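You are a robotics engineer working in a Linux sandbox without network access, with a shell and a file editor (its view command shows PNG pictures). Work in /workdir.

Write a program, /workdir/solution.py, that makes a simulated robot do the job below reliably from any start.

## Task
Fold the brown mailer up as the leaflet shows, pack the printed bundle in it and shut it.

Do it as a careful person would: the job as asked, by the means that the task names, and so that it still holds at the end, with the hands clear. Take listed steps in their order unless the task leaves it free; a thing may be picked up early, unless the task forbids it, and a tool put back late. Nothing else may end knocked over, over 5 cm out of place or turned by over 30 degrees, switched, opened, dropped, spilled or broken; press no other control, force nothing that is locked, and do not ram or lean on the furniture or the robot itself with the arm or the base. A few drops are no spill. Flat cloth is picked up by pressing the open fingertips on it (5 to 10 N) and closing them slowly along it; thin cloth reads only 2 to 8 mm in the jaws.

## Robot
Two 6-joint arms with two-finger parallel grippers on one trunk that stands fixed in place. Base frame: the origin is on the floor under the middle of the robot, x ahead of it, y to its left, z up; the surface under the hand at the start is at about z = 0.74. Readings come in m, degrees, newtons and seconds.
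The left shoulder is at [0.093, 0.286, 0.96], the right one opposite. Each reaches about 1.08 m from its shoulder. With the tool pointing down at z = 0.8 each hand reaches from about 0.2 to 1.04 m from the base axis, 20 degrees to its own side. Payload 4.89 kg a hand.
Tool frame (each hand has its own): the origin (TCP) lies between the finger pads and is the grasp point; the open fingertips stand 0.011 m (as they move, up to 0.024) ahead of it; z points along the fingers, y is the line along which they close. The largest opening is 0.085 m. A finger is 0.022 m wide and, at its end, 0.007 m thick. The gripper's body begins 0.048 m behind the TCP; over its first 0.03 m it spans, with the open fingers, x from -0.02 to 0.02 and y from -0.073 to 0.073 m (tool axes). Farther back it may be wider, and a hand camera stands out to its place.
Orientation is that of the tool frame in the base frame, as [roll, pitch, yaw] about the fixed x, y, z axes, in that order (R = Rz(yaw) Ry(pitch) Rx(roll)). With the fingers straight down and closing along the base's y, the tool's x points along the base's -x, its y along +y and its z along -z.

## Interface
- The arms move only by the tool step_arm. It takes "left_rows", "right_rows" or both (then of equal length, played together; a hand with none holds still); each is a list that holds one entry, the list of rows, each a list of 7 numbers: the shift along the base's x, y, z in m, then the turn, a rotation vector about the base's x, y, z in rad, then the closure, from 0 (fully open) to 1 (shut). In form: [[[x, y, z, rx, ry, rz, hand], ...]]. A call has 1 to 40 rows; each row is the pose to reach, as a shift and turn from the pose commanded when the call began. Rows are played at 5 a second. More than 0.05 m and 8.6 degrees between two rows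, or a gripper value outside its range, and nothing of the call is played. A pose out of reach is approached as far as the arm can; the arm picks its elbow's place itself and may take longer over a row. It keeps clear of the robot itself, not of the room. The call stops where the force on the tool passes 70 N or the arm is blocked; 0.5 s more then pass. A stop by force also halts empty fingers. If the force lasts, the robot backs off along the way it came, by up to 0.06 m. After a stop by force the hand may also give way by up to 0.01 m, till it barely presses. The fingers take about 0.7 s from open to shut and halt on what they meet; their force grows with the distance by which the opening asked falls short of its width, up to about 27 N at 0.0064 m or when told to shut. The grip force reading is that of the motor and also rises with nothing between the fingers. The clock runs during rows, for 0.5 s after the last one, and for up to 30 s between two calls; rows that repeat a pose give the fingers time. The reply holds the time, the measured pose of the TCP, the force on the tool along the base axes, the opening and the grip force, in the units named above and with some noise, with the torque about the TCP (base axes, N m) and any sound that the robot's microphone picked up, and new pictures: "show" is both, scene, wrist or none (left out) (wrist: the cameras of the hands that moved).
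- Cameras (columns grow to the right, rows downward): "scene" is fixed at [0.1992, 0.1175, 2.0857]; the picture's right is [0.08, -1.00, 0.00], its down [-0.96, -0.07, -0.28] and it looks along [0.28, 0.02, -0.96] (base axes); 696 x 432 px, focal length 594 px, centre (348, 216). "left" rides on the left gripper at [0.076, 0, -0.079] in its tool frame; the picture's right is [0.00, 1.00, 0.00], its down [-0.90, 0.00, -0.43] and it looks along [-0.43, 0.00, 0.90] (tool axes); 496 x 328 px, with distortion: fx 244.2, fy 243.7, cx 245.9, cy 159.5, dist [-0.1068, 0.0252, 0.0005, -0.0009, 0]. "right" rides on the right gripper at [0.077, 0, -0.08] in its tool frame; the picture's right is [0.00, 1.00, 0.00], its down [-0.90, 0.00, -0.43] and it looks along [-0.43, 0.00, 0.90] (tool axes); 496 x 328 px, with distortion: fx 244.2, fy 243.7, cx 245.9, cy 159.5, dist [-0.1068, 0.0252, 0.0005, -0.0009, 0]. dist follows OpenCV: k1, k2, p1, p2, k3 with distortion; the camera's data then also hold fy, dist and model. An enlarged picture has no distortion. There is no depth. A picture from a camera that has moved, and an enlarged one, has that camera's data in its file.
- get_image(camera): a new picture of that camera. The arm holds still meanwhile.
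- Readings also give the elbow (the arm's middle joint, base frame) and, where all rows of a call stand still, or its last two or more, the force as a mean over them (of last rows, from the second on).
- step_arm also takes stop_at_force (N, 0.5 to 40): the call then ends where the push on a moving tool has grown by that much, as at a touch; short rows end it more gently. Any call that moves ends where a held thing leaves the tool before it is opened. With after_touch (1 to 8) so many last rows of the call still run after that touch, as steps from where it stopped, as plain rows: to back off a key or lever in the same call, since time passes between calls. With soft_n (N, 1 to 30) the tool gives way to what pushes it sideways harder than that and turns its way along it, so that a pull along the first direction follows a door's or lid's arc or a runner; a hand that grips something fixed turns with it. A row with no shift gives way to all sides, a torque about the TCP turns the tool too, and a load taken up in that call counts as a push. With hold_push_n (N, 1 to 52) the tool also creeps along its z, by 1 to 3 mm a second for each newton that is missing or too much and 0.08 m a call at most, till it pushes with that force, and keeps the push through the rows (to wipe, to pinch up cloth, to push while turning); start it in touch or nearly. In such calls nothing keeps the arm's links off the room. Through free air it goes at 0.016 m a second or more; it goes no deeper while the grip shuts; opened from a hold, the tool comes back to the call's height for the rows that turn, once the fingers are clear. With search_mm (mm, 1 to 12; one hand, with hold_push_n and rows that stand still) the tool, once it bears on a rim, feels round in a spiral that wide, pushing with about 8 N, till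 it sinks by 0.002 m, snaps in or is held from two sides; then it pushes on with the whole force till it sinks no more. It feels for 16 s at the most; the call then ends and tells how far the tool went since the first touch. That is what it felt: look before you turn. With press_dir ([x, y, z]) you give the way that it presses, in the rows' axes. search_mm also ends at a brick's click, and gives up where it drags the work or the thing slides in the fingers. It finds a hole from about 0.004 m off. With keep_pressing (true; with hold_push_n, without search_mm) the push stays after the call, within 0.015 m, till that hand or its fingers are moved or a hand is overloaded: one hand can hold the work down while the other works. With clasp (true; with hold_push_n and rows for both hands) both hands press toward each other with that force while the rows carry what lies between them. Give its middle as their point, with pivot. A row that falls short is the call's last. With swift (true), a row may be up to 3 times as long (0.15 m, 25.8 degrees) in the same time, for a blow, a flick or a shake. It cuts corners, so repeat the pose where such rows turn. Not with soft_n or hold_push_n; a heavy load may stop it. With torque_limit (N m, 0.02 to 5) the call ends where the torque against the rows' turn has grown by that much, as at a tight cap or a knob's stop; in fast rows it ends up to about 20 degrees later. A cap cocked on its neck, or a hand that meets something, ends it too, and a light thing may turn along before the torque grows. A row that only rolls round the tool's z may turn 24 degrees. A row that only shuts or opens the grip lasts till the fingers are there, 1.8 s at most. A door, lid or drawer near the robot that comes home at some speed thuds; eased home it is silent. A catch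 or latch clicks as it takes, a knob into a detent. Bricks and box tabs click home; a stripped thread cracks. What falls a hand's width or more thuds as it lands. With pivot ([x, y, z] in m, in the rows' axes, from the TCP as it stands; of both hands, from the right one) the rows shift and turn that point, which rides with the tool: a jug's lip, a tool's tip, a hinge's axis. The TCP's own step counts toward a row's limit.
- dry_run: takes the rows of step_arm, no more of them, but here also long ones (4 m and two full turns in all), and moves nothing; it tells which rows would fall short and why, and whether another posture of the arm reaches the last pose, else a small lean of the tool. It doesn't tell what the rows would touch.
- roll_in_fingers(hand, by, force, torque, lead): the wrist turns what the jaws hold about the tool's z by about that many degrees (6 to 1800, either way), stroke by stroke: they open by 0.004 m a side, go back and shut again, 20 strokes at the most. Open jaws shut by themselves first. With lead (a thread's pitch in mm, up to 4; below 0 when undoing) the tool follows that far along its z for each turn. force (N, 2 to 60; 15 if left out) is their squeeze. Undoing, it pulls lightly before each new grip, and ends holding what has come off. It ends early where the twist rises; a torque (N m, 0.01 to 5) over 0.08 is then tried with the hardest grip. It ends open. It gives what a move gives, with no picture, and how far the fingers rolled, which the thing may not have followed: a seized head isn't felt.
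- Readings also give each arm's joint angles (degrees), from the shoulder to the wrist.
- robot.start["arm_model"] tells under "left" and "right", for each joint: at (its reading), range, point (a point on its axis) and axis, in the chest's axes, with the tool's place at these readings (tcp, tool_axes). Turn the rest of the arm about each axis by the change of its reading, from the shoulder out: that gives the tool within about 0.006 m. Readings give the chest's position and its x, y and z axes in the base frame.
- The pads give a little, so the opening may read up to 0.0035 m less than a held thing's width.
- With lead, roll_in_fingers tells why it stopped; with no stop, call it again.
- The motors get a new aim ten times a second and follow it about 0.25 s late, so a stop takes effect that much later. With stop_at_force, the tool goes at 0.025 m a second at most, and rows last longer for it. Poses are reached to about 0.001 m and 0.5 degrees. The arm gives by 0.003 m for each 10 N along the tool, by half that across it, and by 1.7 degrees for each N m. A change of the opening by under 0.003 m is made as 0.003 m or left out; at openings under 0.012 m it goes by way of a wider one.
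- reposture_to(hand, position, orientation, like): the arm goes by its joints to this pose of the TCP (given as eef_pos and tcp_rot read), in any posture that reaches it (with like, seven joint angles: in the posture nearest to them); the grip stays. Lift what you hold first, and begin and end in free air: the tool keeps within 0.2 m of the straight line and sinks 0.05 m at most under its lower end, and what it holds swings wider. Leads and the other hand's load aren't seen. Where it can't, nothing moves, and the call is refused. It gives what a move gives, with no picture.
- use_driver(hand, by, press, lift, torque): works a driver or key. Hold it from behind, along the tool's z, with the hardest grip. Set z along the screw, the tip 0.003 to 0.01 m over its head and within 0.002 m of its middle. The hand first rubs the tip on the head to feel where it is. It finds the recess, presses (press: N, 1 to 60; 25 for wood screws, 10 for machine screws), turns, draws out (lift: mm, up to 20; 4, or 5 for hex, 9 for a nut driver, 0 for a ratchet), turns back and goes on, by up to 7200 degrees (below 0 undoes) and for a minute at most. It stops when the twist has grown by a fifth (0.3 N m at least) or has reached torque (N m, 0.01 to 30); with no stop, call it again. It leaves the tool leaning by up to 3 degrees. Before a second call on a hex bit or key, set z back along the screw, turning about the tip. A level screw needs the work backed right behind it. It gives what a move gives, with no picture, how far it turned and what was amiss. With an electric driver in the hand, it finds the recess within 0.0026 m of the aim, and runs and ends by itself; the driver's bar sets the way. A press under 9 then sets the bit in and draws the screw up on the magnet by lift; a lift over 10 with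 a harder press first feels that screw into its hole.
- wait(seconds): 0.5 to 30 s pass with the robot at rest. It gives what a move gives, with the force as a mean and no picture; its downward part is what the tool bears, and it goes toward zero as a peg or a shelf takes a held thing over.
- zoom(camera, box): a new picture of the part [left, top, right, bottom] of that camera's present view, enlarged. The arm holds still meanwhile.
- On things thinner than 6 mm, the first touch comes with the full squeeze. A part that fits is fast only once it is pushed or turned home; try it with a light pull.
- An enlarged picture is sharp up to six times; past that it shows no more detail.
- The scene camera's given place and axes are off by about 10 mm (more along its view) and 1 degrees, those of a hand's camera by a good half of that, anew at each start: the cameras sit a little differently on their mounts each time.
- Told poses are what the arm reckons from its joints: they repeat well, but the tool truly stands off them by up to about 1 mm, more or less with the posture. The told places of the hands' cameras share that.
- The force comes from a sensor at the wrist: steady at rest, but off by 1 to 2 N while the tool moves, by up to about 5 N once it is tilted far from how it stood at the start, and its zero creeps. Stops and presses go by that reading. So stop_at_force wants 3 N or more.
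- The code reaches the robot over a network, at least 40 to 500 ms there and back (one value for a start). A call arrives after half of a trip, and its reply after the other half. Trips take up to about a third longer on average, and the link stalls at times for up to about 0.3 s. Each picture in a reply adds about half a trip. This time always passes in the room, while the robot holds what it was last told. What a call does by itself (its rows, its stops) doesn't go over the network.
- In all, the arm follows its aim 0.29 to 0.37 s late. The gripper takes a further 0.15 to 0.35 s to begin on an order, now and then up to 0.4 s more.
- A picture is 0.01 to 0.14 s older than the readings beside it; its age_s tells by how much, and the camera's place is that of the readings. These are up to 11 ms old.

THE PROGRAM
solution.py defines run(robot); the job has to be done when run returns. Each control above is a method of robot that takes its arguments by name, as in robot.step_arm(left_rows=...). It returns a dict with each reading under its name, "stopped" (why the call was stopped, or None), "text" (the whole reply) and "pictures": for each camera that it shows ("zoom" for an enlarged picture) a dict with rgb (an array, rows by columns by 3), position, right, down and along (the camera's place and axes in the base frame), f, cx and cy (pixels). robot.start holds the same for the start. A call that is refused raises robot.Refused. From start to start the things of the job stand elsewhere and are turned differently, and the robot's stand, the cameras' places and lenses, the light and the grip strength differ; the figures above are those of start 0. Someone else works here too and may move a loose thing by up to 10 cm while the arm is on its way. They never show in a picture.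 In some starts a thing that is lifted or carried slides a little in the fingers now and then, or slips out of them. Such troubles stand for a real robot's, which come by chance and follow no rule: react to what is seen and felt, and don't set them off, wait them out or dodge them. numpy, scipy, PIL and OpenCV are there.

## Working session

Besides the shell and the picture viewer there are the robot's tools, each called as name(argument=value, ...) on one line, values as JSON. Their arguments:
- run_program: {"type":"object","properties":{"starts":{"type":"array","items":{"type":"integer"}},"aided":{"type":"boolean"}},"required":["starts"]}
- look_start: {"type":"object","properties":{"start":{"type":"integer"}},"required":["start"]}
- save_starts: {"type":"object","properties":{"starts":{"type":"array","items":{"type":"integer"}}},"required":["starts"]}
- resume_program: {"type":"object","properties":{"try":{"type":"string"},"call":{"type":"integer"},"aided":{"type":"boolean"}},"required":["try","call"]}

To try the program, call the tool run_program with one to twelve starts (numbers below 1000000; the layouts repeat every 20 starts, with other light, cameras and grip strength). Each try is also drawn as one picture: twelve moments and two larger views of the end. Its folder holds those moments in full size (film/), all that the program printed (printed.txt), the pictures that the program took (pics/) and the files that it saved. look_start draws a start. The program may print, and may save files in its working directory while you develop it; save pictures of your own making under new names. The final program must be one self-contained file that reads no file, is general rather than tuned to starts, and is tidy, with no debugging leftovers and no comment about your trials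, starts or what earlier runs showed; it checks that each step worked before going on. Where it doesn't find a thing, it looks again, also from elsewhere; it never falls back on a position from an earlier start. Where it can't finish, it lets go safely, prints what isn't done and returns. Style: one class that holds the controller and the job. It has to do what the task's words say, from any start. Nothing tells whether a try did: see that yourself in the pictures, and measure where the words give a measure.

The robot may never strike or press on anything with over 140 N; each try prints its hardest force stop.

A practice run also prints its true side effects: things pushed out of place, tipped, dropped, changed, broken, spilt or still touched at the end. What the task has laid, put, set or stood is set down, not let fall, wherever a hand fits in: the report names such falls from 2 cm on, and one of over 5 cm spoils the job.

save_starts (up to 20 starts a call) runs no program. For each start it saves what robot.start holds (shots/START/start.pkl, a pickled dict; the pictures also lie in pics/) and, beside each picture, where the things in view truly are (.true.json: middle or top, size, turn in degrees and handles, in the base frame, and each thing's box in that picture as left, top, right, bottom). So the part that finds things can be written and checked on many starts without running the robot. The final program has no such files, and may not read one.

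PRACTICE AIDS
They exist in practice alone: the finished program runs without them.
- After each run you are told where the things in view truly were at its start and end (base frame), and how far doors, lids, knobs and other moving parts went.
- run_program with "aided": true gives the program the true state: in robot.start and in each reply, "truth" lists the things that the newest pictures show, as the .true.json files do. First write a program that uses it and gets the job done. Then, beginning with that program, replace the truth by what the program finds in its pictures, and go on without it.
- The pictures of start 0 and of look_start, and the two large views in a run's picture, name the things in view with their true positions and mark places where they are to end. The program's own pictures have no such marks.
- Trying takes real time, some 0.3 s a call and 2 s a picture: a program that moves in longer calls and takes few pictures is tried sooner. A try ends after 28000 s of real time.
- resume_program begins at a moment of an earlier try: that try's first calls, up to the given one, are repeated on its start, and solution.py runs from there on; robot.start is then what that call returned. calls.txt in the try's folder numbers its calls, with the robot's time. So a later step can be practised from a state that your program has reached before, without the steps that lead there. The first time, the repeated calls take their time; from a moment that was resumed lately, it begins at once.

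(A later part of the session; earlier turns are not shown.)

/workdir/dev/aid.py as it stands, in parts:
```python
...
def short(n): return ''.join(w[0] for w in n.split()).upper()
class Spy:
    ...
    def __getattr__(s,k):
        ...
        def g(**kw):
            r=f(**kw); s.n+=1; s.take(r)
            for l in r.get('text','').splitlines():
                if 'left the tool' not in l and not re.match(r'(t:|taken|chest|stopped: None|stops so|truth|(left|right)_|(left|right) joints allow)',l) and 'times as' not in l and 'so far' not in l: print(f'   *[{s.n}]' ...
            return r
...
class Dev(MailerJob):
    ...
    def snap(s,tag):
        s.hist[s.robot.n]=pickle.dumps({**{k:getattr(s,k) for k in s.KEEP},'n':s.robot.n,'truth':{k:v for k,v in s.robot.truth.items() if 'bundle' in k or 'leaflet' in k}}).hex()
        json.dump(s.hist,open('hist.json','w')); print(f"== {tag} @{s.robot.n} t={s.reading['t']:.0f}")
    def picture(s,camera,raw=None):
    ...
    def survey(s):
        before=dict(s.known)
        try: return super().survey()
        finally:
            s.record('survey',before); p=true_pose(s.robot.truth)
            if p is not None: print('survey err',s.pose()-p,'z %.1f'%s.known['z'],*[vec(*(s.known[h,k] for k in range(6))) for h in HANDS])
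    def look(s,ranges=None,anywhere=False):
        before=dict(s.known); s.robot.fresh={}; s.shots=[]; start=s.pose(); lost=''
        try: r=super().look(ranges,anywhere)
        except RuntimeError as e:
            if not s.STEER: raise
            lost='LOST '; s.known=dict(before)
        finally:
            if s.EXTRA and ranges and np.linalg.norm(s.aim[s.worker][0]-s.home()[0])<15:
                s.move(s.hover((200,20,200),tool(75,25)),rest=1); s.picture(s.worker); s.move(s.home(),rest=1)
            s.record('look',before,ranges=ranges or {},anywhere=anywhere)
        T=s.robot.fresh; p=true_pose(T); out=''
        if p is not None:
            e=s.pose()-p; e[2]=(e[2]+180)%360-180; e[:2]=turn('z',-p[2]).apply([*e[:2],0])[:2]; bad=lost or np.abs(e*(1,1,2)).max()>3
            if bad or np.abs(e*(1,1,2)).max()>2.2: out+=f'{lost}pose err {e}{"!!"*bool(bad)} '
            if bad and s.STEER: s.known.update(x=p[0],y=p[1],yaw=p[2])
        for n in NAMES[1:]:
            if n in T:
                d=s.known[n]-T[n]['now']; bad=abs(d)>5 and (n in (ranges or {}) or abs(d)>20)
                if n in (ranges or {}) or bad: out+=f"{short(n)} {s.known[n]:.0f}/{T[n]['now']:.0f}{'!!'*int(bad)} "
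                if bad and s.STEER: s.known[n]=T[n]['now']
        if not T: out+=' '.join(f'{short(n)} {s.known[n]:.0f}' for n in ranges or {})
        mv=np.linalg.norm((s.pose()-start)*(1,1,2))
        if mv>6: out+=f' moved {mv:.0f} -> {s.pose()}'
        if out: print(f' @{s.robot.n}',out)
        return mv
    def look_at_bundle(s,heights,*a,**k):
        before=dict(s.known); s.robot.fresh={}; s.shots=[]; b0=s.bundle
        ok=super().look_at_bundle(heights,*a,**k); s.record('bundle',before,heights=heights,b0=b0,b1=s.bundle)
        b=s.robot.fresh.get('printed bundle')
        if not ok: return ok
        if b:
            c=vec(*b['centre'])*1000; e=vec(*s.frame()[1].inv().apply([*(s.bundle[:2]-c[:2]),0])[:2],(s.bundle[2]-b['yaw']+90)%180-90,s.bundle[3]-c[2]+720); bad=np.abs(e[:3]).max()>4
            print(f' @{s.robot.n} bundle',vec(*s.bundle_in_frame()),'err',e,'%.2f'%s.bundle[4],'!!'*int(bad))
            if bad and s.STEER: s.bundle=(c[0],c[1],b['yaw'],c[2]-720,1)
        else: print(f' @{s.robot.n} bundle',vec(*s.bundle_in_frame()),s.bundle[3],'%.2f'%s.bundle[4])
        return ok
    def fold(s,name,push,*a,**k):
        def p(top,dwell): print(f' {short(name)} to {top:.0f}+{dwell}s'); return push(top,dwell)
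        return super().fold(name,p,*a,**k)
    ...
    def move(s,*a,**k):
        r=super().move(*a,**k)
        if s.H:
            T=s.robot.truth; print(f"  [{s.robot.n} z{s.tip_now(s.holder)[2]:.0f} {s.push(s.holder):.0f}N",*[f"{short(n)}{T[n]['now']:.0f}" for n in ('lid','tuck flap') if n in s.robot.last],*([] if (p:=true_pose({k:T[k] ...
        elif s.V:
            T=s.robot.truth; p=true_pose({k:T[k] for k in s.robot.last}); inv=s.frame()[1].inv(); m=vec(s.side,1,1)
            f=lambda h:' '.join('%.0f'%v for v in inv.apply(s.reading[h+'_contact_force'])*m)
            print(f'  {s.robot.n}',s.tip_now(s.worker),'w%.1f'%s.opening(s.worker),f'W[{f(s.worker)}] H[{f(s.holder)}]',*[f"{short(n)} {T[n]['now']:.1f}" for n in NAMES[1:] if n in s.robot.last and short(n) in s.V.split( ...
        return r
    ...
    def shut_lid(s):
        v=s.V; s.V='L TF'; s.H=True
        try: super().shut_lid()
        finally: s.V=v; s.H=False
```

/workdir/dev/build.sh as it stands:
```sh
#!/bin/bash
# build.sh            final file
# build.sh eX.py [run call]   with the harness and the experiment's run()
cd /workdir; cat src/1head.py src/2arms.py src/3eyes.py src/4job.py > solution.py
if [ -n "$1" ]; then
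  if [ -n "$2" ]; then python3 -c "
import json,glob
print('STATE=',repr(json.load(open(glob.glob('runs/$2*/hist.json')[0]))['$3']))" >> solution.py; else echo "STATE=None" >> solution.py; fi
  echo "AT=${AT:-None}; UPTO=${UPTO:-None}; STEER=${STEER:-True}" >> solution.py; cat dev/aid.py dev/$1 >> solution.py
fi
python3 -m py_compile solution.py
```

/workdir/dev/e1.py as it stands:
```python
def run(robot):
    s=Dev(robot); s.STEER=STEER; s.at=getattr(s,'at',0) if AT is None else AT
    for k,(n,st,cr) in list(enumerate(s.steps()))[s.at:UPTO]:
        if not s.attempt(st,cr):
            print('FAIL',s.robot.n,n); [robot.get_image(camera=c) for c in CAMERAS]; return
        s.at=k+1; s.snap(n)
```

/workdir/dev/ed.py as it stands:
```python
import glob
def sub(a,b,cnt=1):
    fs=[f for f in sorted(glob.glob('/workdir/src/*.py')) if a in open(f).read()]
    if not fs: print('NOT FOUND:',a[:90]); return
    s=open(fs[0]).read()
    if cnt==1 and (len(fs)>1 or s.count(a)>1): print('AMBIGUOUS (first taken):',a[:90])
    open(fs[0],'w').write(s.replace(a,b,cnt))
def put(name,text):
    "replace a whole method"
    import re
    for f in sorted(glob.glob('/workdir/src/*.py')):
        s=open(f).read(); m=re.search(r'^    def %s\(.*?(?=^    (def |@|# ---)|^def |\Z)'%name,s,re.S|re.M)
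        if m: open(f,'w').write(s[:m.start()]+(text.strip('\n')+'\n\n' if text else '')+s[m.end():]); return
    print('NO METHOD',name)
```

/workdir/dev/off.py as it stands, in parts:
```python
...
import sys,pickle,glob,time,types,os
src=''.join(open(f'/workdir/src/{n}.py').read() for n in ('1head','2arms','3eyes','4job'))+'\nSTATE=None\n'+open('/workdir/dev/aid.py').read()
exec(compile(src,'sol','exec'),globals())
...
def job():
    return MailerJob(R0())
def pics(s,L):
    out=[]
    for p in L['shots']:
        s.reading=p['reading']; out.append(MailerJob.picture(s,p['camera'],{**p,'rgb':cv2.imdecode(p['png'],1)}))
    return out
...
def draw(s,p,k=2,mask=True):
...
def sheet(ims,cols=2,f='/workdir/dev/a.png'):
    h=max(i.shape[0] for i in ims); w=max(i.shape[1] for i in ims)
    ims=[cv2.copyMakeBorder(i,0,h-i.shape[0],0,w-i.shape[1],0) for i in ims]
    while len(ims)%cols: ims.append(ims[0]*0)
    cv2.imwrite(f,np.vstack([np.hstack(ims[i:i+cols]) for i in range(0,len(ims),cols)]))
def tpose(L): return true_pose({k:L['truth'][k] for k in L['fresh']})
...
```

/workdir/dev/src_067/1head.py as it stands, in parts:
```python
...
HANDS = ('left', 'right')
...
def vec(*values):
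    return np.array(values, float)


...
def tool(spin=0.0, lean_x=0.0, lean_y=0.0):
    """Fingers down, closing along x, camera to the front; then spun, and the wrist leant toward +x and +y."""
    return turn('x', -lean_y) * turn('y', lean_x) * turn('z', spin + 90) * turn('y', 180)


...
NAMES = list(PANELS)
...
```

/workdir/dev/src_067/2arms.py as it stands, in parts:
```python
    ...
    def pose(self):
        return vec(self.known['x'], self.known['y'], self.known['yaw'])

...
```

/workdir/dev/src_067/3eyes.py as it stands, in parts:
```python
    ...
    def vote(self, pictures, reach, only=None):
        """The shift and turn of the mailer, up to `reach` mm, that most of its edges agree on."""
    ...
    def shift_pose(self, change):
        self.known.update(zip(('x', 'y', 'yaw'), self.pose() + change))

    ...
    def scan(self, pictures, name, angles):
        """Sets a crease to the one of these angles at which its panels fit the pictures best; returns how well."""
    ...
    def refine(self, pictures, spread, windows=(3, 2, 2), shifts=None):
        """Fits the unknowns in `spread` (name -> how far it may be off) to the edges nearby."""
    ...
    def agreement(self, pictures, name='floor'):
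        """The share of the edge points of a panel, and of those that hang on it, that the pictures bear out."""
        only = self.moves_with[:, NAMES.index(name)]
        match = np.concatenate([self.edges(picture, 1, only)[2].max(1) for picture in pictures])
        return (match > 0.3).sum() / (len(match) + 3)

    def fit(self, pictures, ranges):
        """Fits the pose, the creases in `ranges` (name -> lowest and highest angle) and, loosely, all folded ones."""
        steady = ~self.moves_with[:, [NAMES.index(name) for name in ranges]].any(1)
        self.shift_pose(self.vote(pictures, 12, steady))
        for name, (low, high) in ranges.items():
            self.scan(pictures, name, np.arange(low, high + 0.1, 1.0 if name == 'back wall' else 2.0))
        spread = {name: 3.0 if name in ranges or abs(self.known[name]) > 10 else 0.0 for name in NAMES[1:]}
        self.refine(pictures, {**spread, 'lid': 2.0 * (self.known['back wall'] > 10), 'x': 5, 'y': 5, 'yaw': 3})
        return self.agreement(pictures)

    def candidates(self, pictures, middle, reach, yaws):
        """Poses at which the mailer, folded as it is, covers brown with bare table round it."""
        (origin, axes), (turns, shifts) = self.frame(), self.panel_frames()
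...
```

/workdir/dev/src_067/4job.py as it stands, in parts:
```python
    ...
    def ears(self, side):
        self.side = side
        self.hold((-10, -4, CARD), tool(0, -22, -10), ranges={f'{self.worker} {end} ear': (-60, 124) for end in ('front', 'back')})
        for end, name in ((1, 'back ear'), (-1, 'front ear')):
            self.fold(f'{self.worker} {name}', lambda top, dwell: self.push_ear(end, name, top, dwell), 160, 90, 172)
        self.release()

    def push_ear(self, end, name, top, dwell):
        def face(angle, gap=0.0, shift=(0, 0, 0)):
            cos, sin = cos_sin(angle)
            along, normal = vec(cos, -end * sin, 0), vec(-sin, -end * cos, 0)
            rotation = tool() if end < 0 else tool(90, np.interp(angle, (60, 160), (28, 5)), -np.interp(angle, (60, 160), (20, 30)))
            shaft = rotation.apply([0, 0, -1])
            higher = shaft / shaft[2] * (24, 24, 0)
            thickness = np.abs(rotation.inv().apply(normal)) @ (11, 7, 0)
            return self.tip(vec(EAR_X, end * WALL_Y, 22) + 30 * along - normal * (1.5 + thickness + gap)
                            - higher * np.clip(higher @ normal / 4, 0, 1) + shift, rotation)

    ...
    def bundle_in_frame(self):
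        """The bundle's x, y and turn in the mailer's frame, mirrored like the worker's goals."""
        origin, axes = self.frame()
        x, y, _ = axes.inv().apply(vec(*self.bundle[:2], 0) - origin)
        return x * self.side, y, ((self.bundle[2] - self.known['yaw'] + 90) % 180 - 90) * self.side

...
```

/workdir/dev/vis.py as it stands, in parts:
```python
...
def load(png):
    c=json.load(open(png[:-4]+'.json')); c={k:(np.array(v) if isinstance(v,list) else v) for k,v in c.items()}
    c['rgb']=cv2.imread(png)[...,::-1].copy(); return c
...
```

View /workdir/dev/c.png

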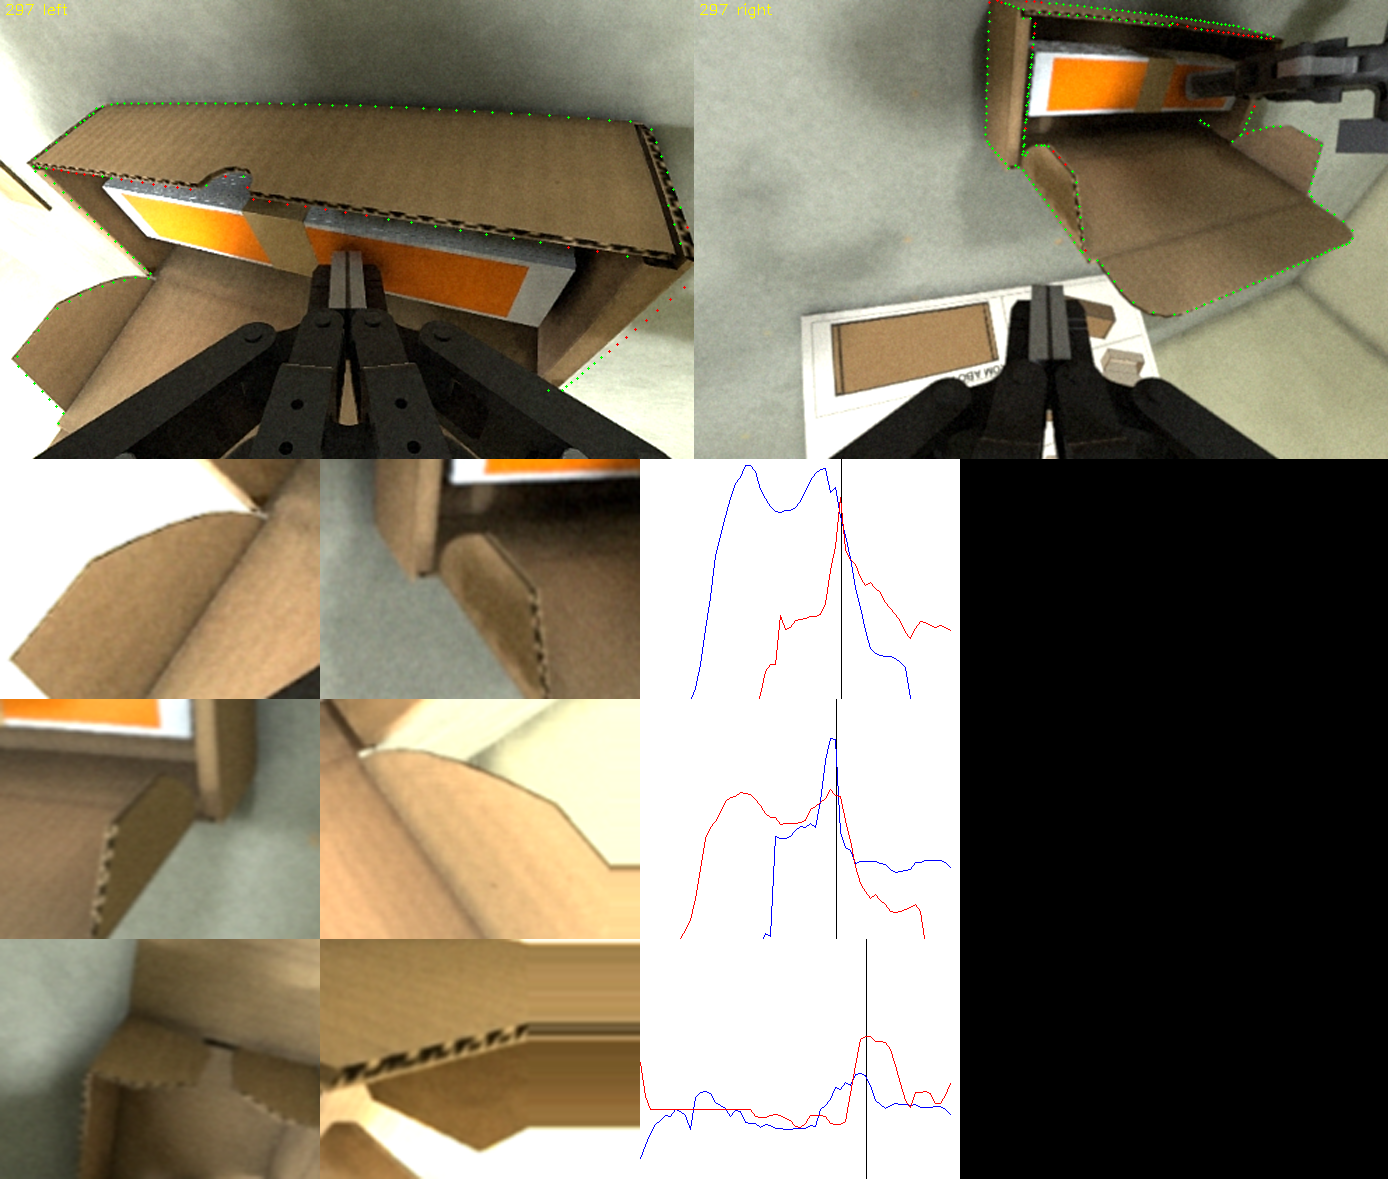

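```bash
cd /workdir; sed -n 108,119p runs/067_start1/calls.txt | cut -c1-220; PYTHONPATH=dev python3 - <<'E'
from ed import *
put('fit','''
    def fit(self, pictures, ranges):
        """Fits the pose, the creases in `ranges` (name -> lowest and highest angle) and, loosely, all folded ones."""
        steady = ~self.moves_with[:, [NAMES.index(name) for name in ranges]].any(1)
        self.shift_pose(self.vote(pictures, 12, steady))
        for _ in range(2 if ranges else 1):
            for name, (low, high) in ranges.items():
                self.scan(pictures, name, np.arange(low, high + 0.1, 1.0 if name == 'back wall' else 2.0))
            spread = {name: 3.0 if name in ranges or abs(self.known[name]) > 10 else 0.0 for name in NAMES[1:]}
            self.refine(pictures, {**spread, 'lid': 2.0 * (self.known['back wall'] > 10), 'x': 5, 'y': 5, 'yaw': 3})
        return self.agreement(pictures)
''')
E
cd dev; python3 ev.py 067 063_start5 063_start14| sed 's/_start/:/; s/  */ /g' | tr '\n' ';'
```

```text
108 243.4 s get_image
109 243.6 s get_image
110 246.9 s step_arm
111 248.7 s step_arm
112 252.9 s step_arm
113 263.6 s wait
114 267.0 s step_arm
115 270.0 s step_arm
116 270.1 s get_image
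117 270.4 s get_image
118 273.7 s step_arm
119 275.6 s step_arm
067:1 357 [ 0.4 -0.7 -0.2] L 91-5 a0.96;067:2 78 [-1. 2.6 -1. ] BW 19-1 a0.90;067:2 117 [-0.7 0.8 -0.3] RFE 96+12 a0.83;067:2 249 [-1.8 1.3 -0.3] a0.60;067:2 353 [-1.7 0.3 -0.4] L 91-5 a0.96;067:3 249 [ 0.1 -3. -1.2] a0.66;067:3 340 [-0.2 0.1 0.2] L 91-6 a0.97;067:6 131 [-1.2 -2.2 -0.1] LFE -9+0 LBE -13-2 a0.94;067:6 263 [-1.5 -2.7 -1. ] a0.73;067:6 327 [-0.7 -2.4 -0.2] a0.93;067:6 367 [-1.1 -1.5 -0.3] L 91-5 a0.96;063:5 74 [ 0.8 -0.8 -0.3] BW 19-4 a0.78;063:5 116 [ 0.3 1.4 -0.3] RFE 90+6 a0.89;063:5 142 [0.8 1.7 0.3] LFE 91+5 a0.86;063:5 194 [-0.4 2.2 -0.7] a0.89;063:5 249 [-0.6 -7.7 -3.6] a0.72;063:5 279 [-1. 2.5 -0.4] a0.94;063:5 296 [-0.8 2.3 -0.5] a0.97;063:5 335 [ 0. -0.3 0. ] L 90-5 a0.98;063:14 116 [ 0.1 0.2 -0.4] RFE 92+6 a0.92;063:14 337 [ 0.1 -3.4 -1.6] a0.73;063:14 443 [ 0.1 -1.2 -0.3] L 90-5 a0.97;275 rms 0.8 1.21 0.4 angles 1.85 agree 0.90 min 0.60;
```

```bash
cd /workdir/dev; cat > t.py <<'E'
from off import *
ims=[]
for run,n in (('063_start5',249),('067_start2',249),('067_start3',249),('067_start6',263)):
    L=pickle.load(open(f'/workdir/runs/{run}/look{n:03d}.pkl','rb')); s=job(); s.known=dict(L['before']); P=pics(s,L); print(len(P),s.pose()-tpose(L),s.agreement(P))
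    ims+=[draw(s,p,1.3) for p in P]
sheet(ims,2)
E
python3 t.py
```

```text
1 [-0.5 -0.  -0.2] 0.5855855855855856
1 [ 0.8  1.4 -0.5] 0.6120689655172413
1 [-0.1  0.2 -0.2] 0.6306306306306306
1 [-0.7  1.  -0.3] 0.6915887850467289
```

View /workdir/dev/a.png

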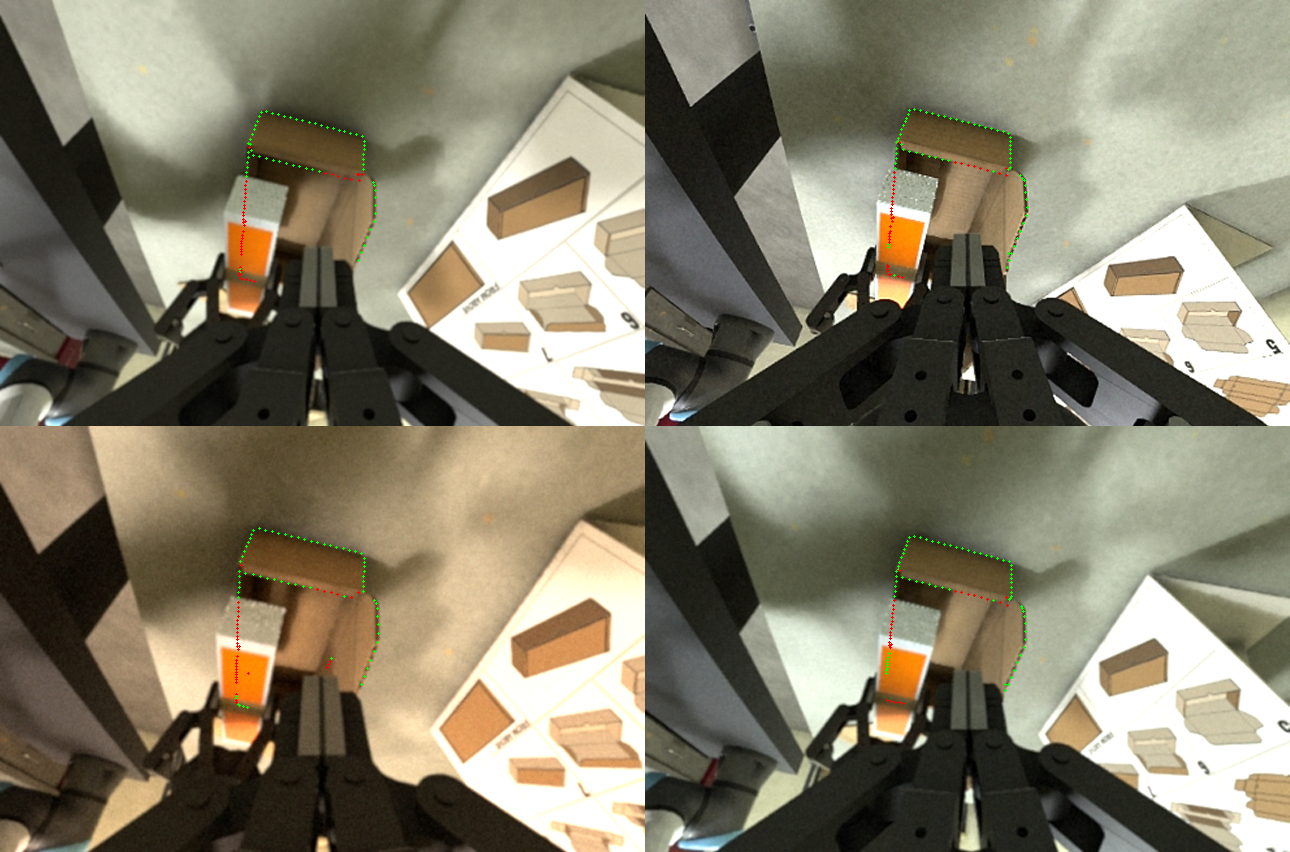

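```bash
cd /workdir; sed -i 's/STEER=${STEER:-True}" >> solution.py/STEER=${STEER:-False}; VERB=\\"$V\\"" >> solution.py/' dev/build.sh; sed -i 's/s=Dev(robot); s.STEER=STEER;/s=Dev(robot); s.STEER=STEER; s.V=VERB;/' dev/e1.py; python3 - <<'E'
s=open('/workdir/dev/aid.py').read()
a=s.index('def run(robot):'); open('/workdir/dev/aid.py','w').write(s[:a])
E
V="RFE RBE" UPTO=6 dev/build.sh e1.py 067_start1 93; tail -8 solution.py | head -3; grep -n "VERB=" solution.py
```

```text
        try: super().shut_lid()
        finally: s.V=v; s.H=False
def run(robot):
1231:AT=None; UPTO=6; STEER=False; VERB="RFE RBE"Traceback (most recent call last):
  File "<stdin>", line 2, in <module>
ValueError: substring not found
```

resume_program(try="067_start1", call=93, aided=true)

```text
start 1: the program ran to its end; ended at 277 s after 25 calls; force stops 0; side effects: none; picture: runs/068_start1/film.png
truly, at the start (base frame, m): brown mailer middle [0.385, 0.17, 0.741], turned -106.0 degrees; printed bundle middle [0.39, -0.163, 0.766], turned 17.0 degrees; brown mailer inside top [0.389, 0.169, 0.743], turned -106.0 degrees; brown mailer right lid wing middle [0.497, -0.003, 0.741], turned to 0.0 degrees (shut 90.0, open 0.0); bundle board middle [0.39, -0.163, 0.743], turned -73.0 degrees; brown mailer right back ear middle [0.419, 0.008, 0.741], turned to 0.0 degrees (shut 90.0, open 0.0); brown mailer right inner wall middle [0.327, -0.035, 0.741], turned to 0.0 degrees (shut 90.0, open 0.0); brown mailer left inner wall middle [0.444, 0.375, 0.741], turned to 0.0 degrees (shut 90.0, open 0.0); brown mailer tuck flap middle [0.604, 0.107, 0.741], turned to -0.0 degrees (shut 90.0, open 0.0); brown mailer right wall top middle [0.335, -0.007, 0.741],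 turned to 0.0 degrees (shut 90.0, open 0.0); brown mailer left back ear middle [0.499, 0.29, 0.741], turned to 0.0 degrees (shut 90.0, open 0.0); brown mailer right outer wall middle [0.343, 0.022, 0.741], turned to -0.0 degrees (shut 90.0, open 0.0); brown mailer left wall top middle [0.436, 0.347, 0.741], turned to 0.0 degrees (shut 90.0, open 0.0); brown mailer left lid wing middle [0.572, 0.257, 0.741], turned to 0.0 degrees (shut 90.0, open 0.0); brown mailer lid middle [0.534, 0.128, 0.741], turned to -0.0 degrees (shut 90.0, open 0.0); brown mailer left outer wall middle [0.428, 0.318, 0.741], turned to -0.0 degrees (shut 90.0, open 0.0)
truly, at the end (base frame, m): brown mailer middle [0.473, 0.252, 0.741], turned -90.0 degrees; printed bundle middle [0.39, -0.163, 0.766], turned 17.0 degrees; brown mailer inside top [0.477, 0.252, 0.743], turned -90.0 degrees; brown mailer left lid wing middle [0.536, 0.387, 0.844], turned to 0.2 degrees (shut 90.0, open 0.0); brown mailer right lid wing middle [0.537, 0.117, 0.844], turned to 0.9 degrees (shut 90.0, open 0.0); brown mailer left back ear middle [0.532, 0.398, 0.766], turned to -14.0 degrees (shut 90.0, open 0.0); brown mailer right back ear middle [0.506, 0.127, 0.769], turned to 87.4 degrees (shut 90.0, open 0.0); brown mailer right front ear middle [0.441, 0.125, 0.77], turned to 84.8 degrees (shut 90.0, open 0.0); brown mailer left front ear middle [0.413, 0.397, 0.766], turned to -10.4 degrees (shut 90.0, open 0.0); brown mailer left inner wall middle [0.472, 0.464, 0.742], turned to -0.0 degrees (shut 90.0, open 0.0); brown mailer right inner wall middle [0.474, 0.039, 0.742], turned to -0.0 degrees (shut 90.0, open 0.0); brown mailer left wall top middle [0.472, 0.435, 0.742], turned to 0.1 degrees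 (shut 90.0, open 0.0); brown mailer right wall top middle [0.474, 0.068, 0.742], turned to 0.3 degrees (shut 90.0, open 0.0); brown mailer tuck flap middle [0.545, 0.252, 0.916], turned to 1.3 degrees (shut 90.0, open 0.0); brown mailer left outer wall middle [0.472, 0.406, 0.742], turned to 0.1 degrees (shut 90.0, open 0.0); brown mailer right outer wall middle [0.474, 0.098, 0.742], turned to 0.0 degrees (shut 90.0, open 0.0)
truly, parts that move: brown mailer right lid wing turns from 90 (shut) to 0 (open) degrees: 0 at the start, 0 to 2.2 on the way, 0.9 at the end; brown mailer right back ear turns from 90 (shut) to 0 (open) degrees: 0 at the start, -29 to 146.8 on the way, 87.4 at the end; brown mailer right inner wall turns from 90 (shut) to 0 (open) degrees: 0 at the start, 0 to 0 on the way, -0 at the end; brown mailer left inner wall turns from 90 (shut) to 0 (open) degrees: 0 at the start, 0 to 0 on the way, -0 at the end; brown mailer tuck flap turns from 90 (shut) to 0 (open) degrees: -0 at the start, -0 to 1.3 on the way, 1.3 at the end; brown mailer right wall top turns from 90 (shut) to 0 (open) degrees: 0 at the start, 0 to 0.3 on the way, 0.3 at the end; brown mailer left back ear turns from 90 (shut) to 0 (open) degrees: 0 at the start, -29 to 0.2 on the way, -14 at the end; brown mailer right outer wall turns from 90 (shut) to 0 (open) degrees: -0 at the start, -0 to 3 on the way, 0 at the end
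  94 [211.1   7.9 199.7] w0.0 W[-1 -1 0] H[-1 -1 0] RFE -10.4 RBE -14.0 [-0.   0.2  0. ]
 @96 RFE -11/-10 RBE -15/-14 
  97 [210.1   7.6 199.7] w0.0 W[-1 -1 -0] H[-1 -1 0] RFE -10.4 RBE -14.0 [-1.   0.1 -0. ]
  98 [210.2   7.1 200. ] w0.0 W[-1 -1 -0] H[-0 -4 27] RFE -10.4 RBE -14.0 [-1.   0.1 -0. ]
  99 [210.3   7.  200. ] w0.0 W[-1 -1 0] H[0 -5 33] RFE -10.4 RBE -14.0 [-1.   0.1 -0. ]
 @101 RFE -9/-10 RBE -14/-14 
 RBE to 160+10s
  102 [170.9  89.2  45.3] w0.0 W[1 -1 0] H[1 -5 32] RFE -10.4 RBE -14.0 [-0.   0.9 -0.2]
  103 [131.6  91.   25.5] w0.0 W[21 1 6] H[-7 -3 31] RFE -10.4 RBE -14.0 [-2.2  1.7  1. ]
  104 [100.   30.   21.7] w0.0 W[2 -1 -0] H[-7 -3 32] RFE -10.4 RBE 146.8 [-2.2  1.7  1. ]
  106 [199.5  29.4  81.3] w0.0 W[0 -1 -0] H[-6 -3 32] RFE -10.4 RBE 87.4 [-2.2  1.7  1. ]
  107 [199.8   8.1 199.7] w0.0 W[-0 -1 -0] H[-6 -3 32] RFE -10.4 RBE 87.4 [-2.2  1.7  1. ]
 @109 RBE 86/87 
 RFE to 160+10s
  110 [140.3 -85.1 109.4] w0.0 W[-0 0 -1] H[-5 -3 32] RFE -10.4 RBE 87.4 [ 0.2  0.4 -0.2]
  111 [139.7 -84.3  21.3] w0.0 W[-0 0 0] H[-6 -3 32] RFE -10.4 RBE 87.4 [ 0.2  0.4 -0.2]
  112 [101.  -28.1  21.3] w0.0 W[2 -0 -0] H[-14 -3 34] RFE 142.2 RBE 87.4 [-14.2   4.   -0.9]
  114 [152.7 -30.9 101.4] w0.0 W[-0 -1 -1] H[-13 -2 33] RFE 84.8 RBE 87.4 [-13.8   4.   -0.9]
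  115 [200.4   5.1 200.1] w0.0 W[-1 -1 0] H[-13 -3 34] RFE 84.8 RBE 87.4 [-13.8   4.   -0.9]
 @117 RFE 86/85  moved 14 -> [473.6 254.1 -89.7]
  118 [214.2   5.6 199.6] w0.0 W[-1 -1 0] H[0 -1 0] RFE 84.8 RBE 87.4 [ 2.4 -0.7  0.2]
== fold the right ears in @118 t=277
```

```bash
cd /workdir; PYTHONPATH=dev python3 - <<'E'
from ed import *
sub("tool(90, np.interp(angle, (60, 160), (28, 5)), -np.interp(angle, (60, 160), (20, 30)))","tool(90, np.interp(angle, (-20, 60, 160), (38, 28, 5)),\n                                                   -np.interp(angle, (60, 160), (20, 30)))")
E
cat > dev/e2.py <<'E'
class Fine(Dev):
    def move(s,worker=None,holder=None,**k):
        if isinstance(worker,list) and len(worker)==11:
            for g in worker: super().move(g,**k)
        else: super().move(worker,holder,**k)
def run(robot):
    s=Fine(robot); s.V='RFE RBE FW BW ROW'; s.ears(1)
E
dev/build.sh e2.py 067_start1 93
```

```text
(no output)
```

resume_program(try="067_start1", call=93, aided=true)

```text
start 1: the program ran to its end; ended at 294 s after 45 calls; force stops 0; side effects: none; picture: runs/069_start1/film.png
truly, at the start (base frame, m): brown mailer middle [0.385, 0.17, 0.741], turned -106.0 degrees; printed bundle middle [0.39, -0.163, 0.766], turned 17.0 degrees; brown mailer inside top [0.389, 0.169, 0.743], turned -106.0 degrees; brown mailer right lid wing middle [0.497, -0.003, 0.741], turned to 0.0 degrees (shut 90.0, open 0.0); bundle board middle [0.39, -0.163, 0.743], turned -73.0 degrees; brown mailer right back ear middle [0.419, 0.008, 0.741], turned to 0.0 degrees (shut 90.0, open 0.0); brown mailer right inner wall middle [0.327, -0.035, 0.741], turned to 0.0 degrees (shut 90.0, open 0.0); brown mailer left inner wall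 middle [0.444, 0.375, 0.741], turned to 0.0 degrees (shut 90.0, open 0.0); brown mailer tuck flap middle [0.604, 0.107, 0.741], turned to -0.0 degrees (shut 90.0, open 0.0); brown mailer right wall top middle [0.335, -0.007, 0.741], turned to 0.0 degrees (shut 90.0, open 0.0); brown mailer left back ear middle [0.499, 0.29, 0.741], turned to 0.0 degrees (shut 90.0, open 0.0); brown mailer right outer wall middle [0.343, 0.022, 0.741], turned to -0.0 degrees (shut 90.0, open 0.0); brown mailer left wall top middle [0.436, 0.347, 0.741], turned to 0.0 degrees (shut 90.0, open 0.0); brown mailer left lid wing middle [0.572, 0.257, 0.741], turned to 0.0 degrees (shut 90.0, open 0.0); brown mailer lid middle [0.534, 0.128, 0.741], turned to -0.0 degrees (shut 90.0, open 0.0); brown mailer left outer wall middle [0.428, 0.318, 0.741], turned to -0.0 degrees (shut 90.0, open 0.0)
truly, at the end (base frame, m): brown mailer middle [0.47, 0.238, 0.741], turned -90.0 degrees; printed bundle middle [0.39, -0.163, 0.766], turned 17.0 degrees; brown mailer inside top [0.474, 0.238, 0.743], turned -90.0 degrees; brown mailer left lid wing middle [0.535, 0.373, 0.844], turned to 0.2 degrees (shut 90.0, open 0.0); brown mailer right lid wing middle [0.535, 0.103, 0.844], turned to -0.4 degrees (shut 90.0, open 0.0); brown mailer left back ear middle [0.53, 0.384, 0.766], turned to -14.0 degrees (shut 90.0, open 0.0); brown mailer right back ear middle [0.503, 0.114, 0.769], turned to 90.0 degrees (shut 90.0, open 0.0); brown mailer right front ear middle [0.436, 0.115, 0.77], turned to 91.8 degrees (shut 90.0, open 0.0); brown mailer left front ear middle [0.41, 0.384, 0.766], turned to -10.4 degrees (shut 90.0, open 0.0); brown mailer left inner wall middle [0.47, 0.451, 0.742], turned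 to -0.0 degrees (shut 90.0, open 0.0); brown mailer right inner wall middle [0.47, 0.025, 0.742], turned to -0.0 degrees (shut 90.0, open 0.0); brown mailer left wall top middle [0.47, 0.422, 0.742], turned to 0.1 degrees (shut 90.0, open 0.0); brown mailer right wall top middle [0.47, 0.054, 0.742], turned to 0.3 degrees (shut 90.0, open 0.0); brown mailer tuck flap middle [0.544, 0.238, 0.916], turned to 1.3 degrees (shut 90.0, open 0.0); brown mailer left outer wall middle [0.47, 0.392, 0.742], turned to 0.0 degrees (shut 90.0, open 0.0); brown mailer right outer wall middle [0.47, 0.084, 0.742], turned to 0.0 degrees (shut 90.0, open 0.0)
truly, parts that move: brown mailer right lid wing turns from 90 (shut) to 0 (open) degrees: 0 at the start, -0.4 to 0.2 on the way, -0.4 at the end; brown mailer right back ear turns from 90 (shut) to 0 (open) degrees: 0 at the start, -15.4 to 151.2 on the way, 90 at the end; brown mailer right inner wall turns from 90 (shut) to 0 (open) degrees: 0 at the start, 0 to 0 on the way, -0 at the end; brown mailer left inner wall turns from 90 (shut) to 0 (open) degrees: 0 at the start, 0 to 0 on the way, -0 at the end; brown mailer tuck flap turns from 90 (shut) to 0 (open) degrees: -0 at the start, -0 to 1.3 on the way, 1.3 at the end; brown mailer right wall top turns from 90 (shut) to 0 (open) degrees: 0 at the start, 0 to 0.3 on the way, 0.3 at the end; brown mailer left back ear turns from 90 (shut) to 0 (open) degrees: 0 at the start, -14 to 0 on the way, -14 at the end; brown mailer right outer wall turns from 90 (shut) to 0 (open) degrees: -0 at the start, -0 to -0 on the way, 0 at the end
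H[-1 -5 34] FW 85.5 BW 91.8 RFE -10.4 RBE 103.0 ROW 0.0 [-0.5  0.8 -0.1]
  112 [118.2  17.6  22.2] w0.0 W[2 -1 -0] H[-1 -5 33] FW 85.5 BW 90.3 RFE -10.4 RBE 119.9 ROW 0.0 [-0.5  0.8 -0.1]
  113 [108.2  21.8  22.6] w0.0 W[2 -2 -1] H[-1 -5 33] FW 85.5 BW 86.7 RFE -10.4 RBE 135.3 ROW 0.0 [-0.5  0.8 -0.1]
  114 [99.6 30.3 22.5] w0.0 W[1 -1 0] H[-1 -5 33] FW 85.5 BW 83.1 RFE -10.4 RBE 151.2 ROW 0.0 [-0.5  0.8 -0.1]
  116 [199.6  29.7  82.3] w0.0 W[-0 -1 -0] H[-2 -5 33] FW 85.5 BW 82.6 RFE -10.4 RBE 90.0 ROW 0.0 [-0.5  0.8 -0.1]
  117 [200.5   8.7 200.6] w0.0 W[-1 -1 0] H[-1 -5 33] FW 85.5 BW 82.6 RFE -10.4 RBE 90.0 ROW 0.0 [-0.5  0.8 -0.1]
 @119 RBE 90/90 
 RFE to 160+10s
  120 [140.2 -85.  110.2] w0.0 W[-0 -1 -0] H[-1 -4 33] FW 85.5 BW 82.6 RFE -10.4 RBE 90.0 ROW 0.0 [-0.1  0.5 -0.2]
  121 [139.6 -84.1  22. ] w0.0 W[-0 -0 -0] H[-1 -4 32] FW 85.5 BW 82.6 RFE -10.4 RBE 90.0 ROW 0.0 [-0.1  0.5 -0.2]
  122 [149.4 -73.2  22.3] w0.0 W[-0 -1 -0] H[-1 -4 33] FW 85.5 BW 82.6 RFE -10.4 RBE 90.0 ROW 0.0 [-0.1  0.5 -0.2]
  123 [154.4 -64.1  22. ] w0.0 W[-1 -2 -0] H[-1 -4 33] FW 87.8 BW 82.6 RFE 3.3 RBE 90.0 ROW 0.0 [-0.1  0.5 -0.2]
  124 [157.1 -55.3  22.3] w0.0 W[-1 -3 -1] H[-1 -4 33] FW 89.7 BW 82.6 RFE 17.2 RBE 90.0 ROW 0.0 [-0.1  0.5 -0.2]
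  125 [156.5 -45.5  21.9] w0.0 W[0 -3 -0] H[-1 -4 32] FW 91.7 BW 82.6 RFE 33.9 RBE 90.0 ROW 0.0 [-0.1  0.9 -0.2]
  126 [152.7 -35.2  22.2] w0.0 W[1 -2 0] H[-1 -4 33] FW 92.9 BW 82.6 RFE 56.6 RBE 90.0 ROW 0.0 [-0.1  0.9 -0.2]
  127 [144.4 -26.9  21.8] w0.0 W[1 -1 0] H[-1 -4 33] FW 92.7 BW 82.6 RFE 78.6 RBE 90.0 ROW -0.0 [-0.1  0.9 -0.2]
  128 [132.7 -22.5  22.6] w0.0 W[2 -1 -1] H[-1 -5 33] FW 92.5 BW 82.6 RFE 105.2 RBE 90.0 ROW -0.0 [-0.1  0.9 -0.2]
  129 [126.1 -20.1  22. ] w0.0 W[1 -1 -1] H[-1 -4 33] FW 89.8 BW 82.6 RFE 116.5 RBE 90.0 ROW -0.0 [-0.1  0.9 -0.2]
  130 [118.3 -19.3  22.7] w0.0 W[1 -1 -0] H[-1 -4 33] FW 86.3 BW 82.6 RFE 126.6 RBE 90.0 ROW -0.0 [-0.1  0.9 -0.2]
  131 [109.4 -22.1  21.8] w0.0 W[1 -1 -0] H[-1 -4 33] FW 84.2 BW 82.6 RFE 139.5 RBE 90.0 ROW -0.0 [-0.1  0.9 -0.2]
  132 [100.5 -27.6  22.4] w0.0 W[1 -0 -0] H[-1 -4 33] FW 81.3 BW 82.6 RFE 154.3 RBE 90.0 ROW 0.0 [-0.1  0.9 -0.2]
  134 [152.9 -30.2 102.2] w0.0 W[-0 -1 -1] H[-1 -4 32] FW 80.0 BW 82.6 RFE 91.8 RBE 90.0 ROW 0.0 [-0.1  0.9 -0.2]
  135 [199.9   8.9 200.3] w0.0 W[-0 -1 0] H[-1 -4 33] FW 80.0 BW 82.6 RFE 91.8 RBE 90.0 ROW 0.0 [-0.1  0.9 -0.2]
 @137 RFE 94/92 
  138 [199.7   9.2 200. ] w0.0 W[-1 -1 -0] H[0 -1 0] RFE 91.8 RBE 90.0 ROW 0.0 [ 0.   0.4 -0.1]
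```

```bash
cd /workdir; python3 - <<'E'
s=open('/workdir/dev/aid.py').read()
s=s.replace("""print(f"== {tag} @{s.robot.n} t={s.reading['t']:.0f}")""","""print(f" ={s.at-1}@{s.robot.n}",end='')""")
s=s.replace("""print(f'   *[{s.n}]',l[:190].replace('; the commanded pose is now the measured one',''))""","""print(f' *[{s.n}]',l[:190].replace('; the commanded pose is now the measured one','').replace('heard: ',''),end='')""")
s=s.replace("""if p is not None: print('survey err',s.pose()-p,'z %.1f'%s.known['z'],*[vec(*(s.known[h,k] for k in range(6))) for h in HANDS])""","""if p is not None: print('survey',s.pose()-p,vec(*(s.bundle or [0])),end='')""")
s=s.replace("""if bad or np.abs(e*(1,1,2)).max()>2.2: out""","""if bad: out""")
s=s.replace("""if n in (ranges or {}) or bad: out+=f"{short(n)} {s.known[n]:.0f}/{T[n]['now']:.0f}{'!!'*int(bad)} \"""","""if bad and n!='lid' or abs(d)>8 and n=='lid': out+=f"{short(n)} {s.known[n]:.0f}/{T[n]['now']:.0f}!! "
                elif n in (ranges or {}) and ranges[n][1]==124: out+=f"{T[n]['now']:.0f}\"""")
s=s.replace("""        if out: print(f' @{s.robot.n}',out)""","""        if out: print(f' @{s.robot.n} '*(len(out)>3)+out,end='')""")
s=s.replace("""            print(f' @{s.robot.n} bundle',vec(*s.bundle_in_frame()),'err',e,'%.2f'%s.bundle[4],'!!'*int(bad))""","""            if np.abs(e[:3]).max()>2.2 or s.bundle[4]<.2 or s.bundle[3]<45: print(f' @{s.robot.n} bundle',vec(*s.bundle_in_frame()),'err',e,'%.2f'%s.bundle[4],'!!'*int(bad),end='')""")
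s=s.replace("""s.bundle[3],'%.2f'%s.bundle[4])
        return ok""","""s.bundle[3],'%.2f'%s.bundle[4],end='')
        return ok""")
s=s.replace("""print(f' {short(name)} to {top:.0f}+{dwell}s')""","""print(f' {short(name)}{top:.0f}>',end='')""")
s=s.replace("""v=s.V; s.V='L TF'; s.H=True""","""v=s.V; s.H=bool(v)""")
open('/workdir/dev/aid.py','w').write(s)
E
dev/build.sh e1.py
```

```text
(no output)
```

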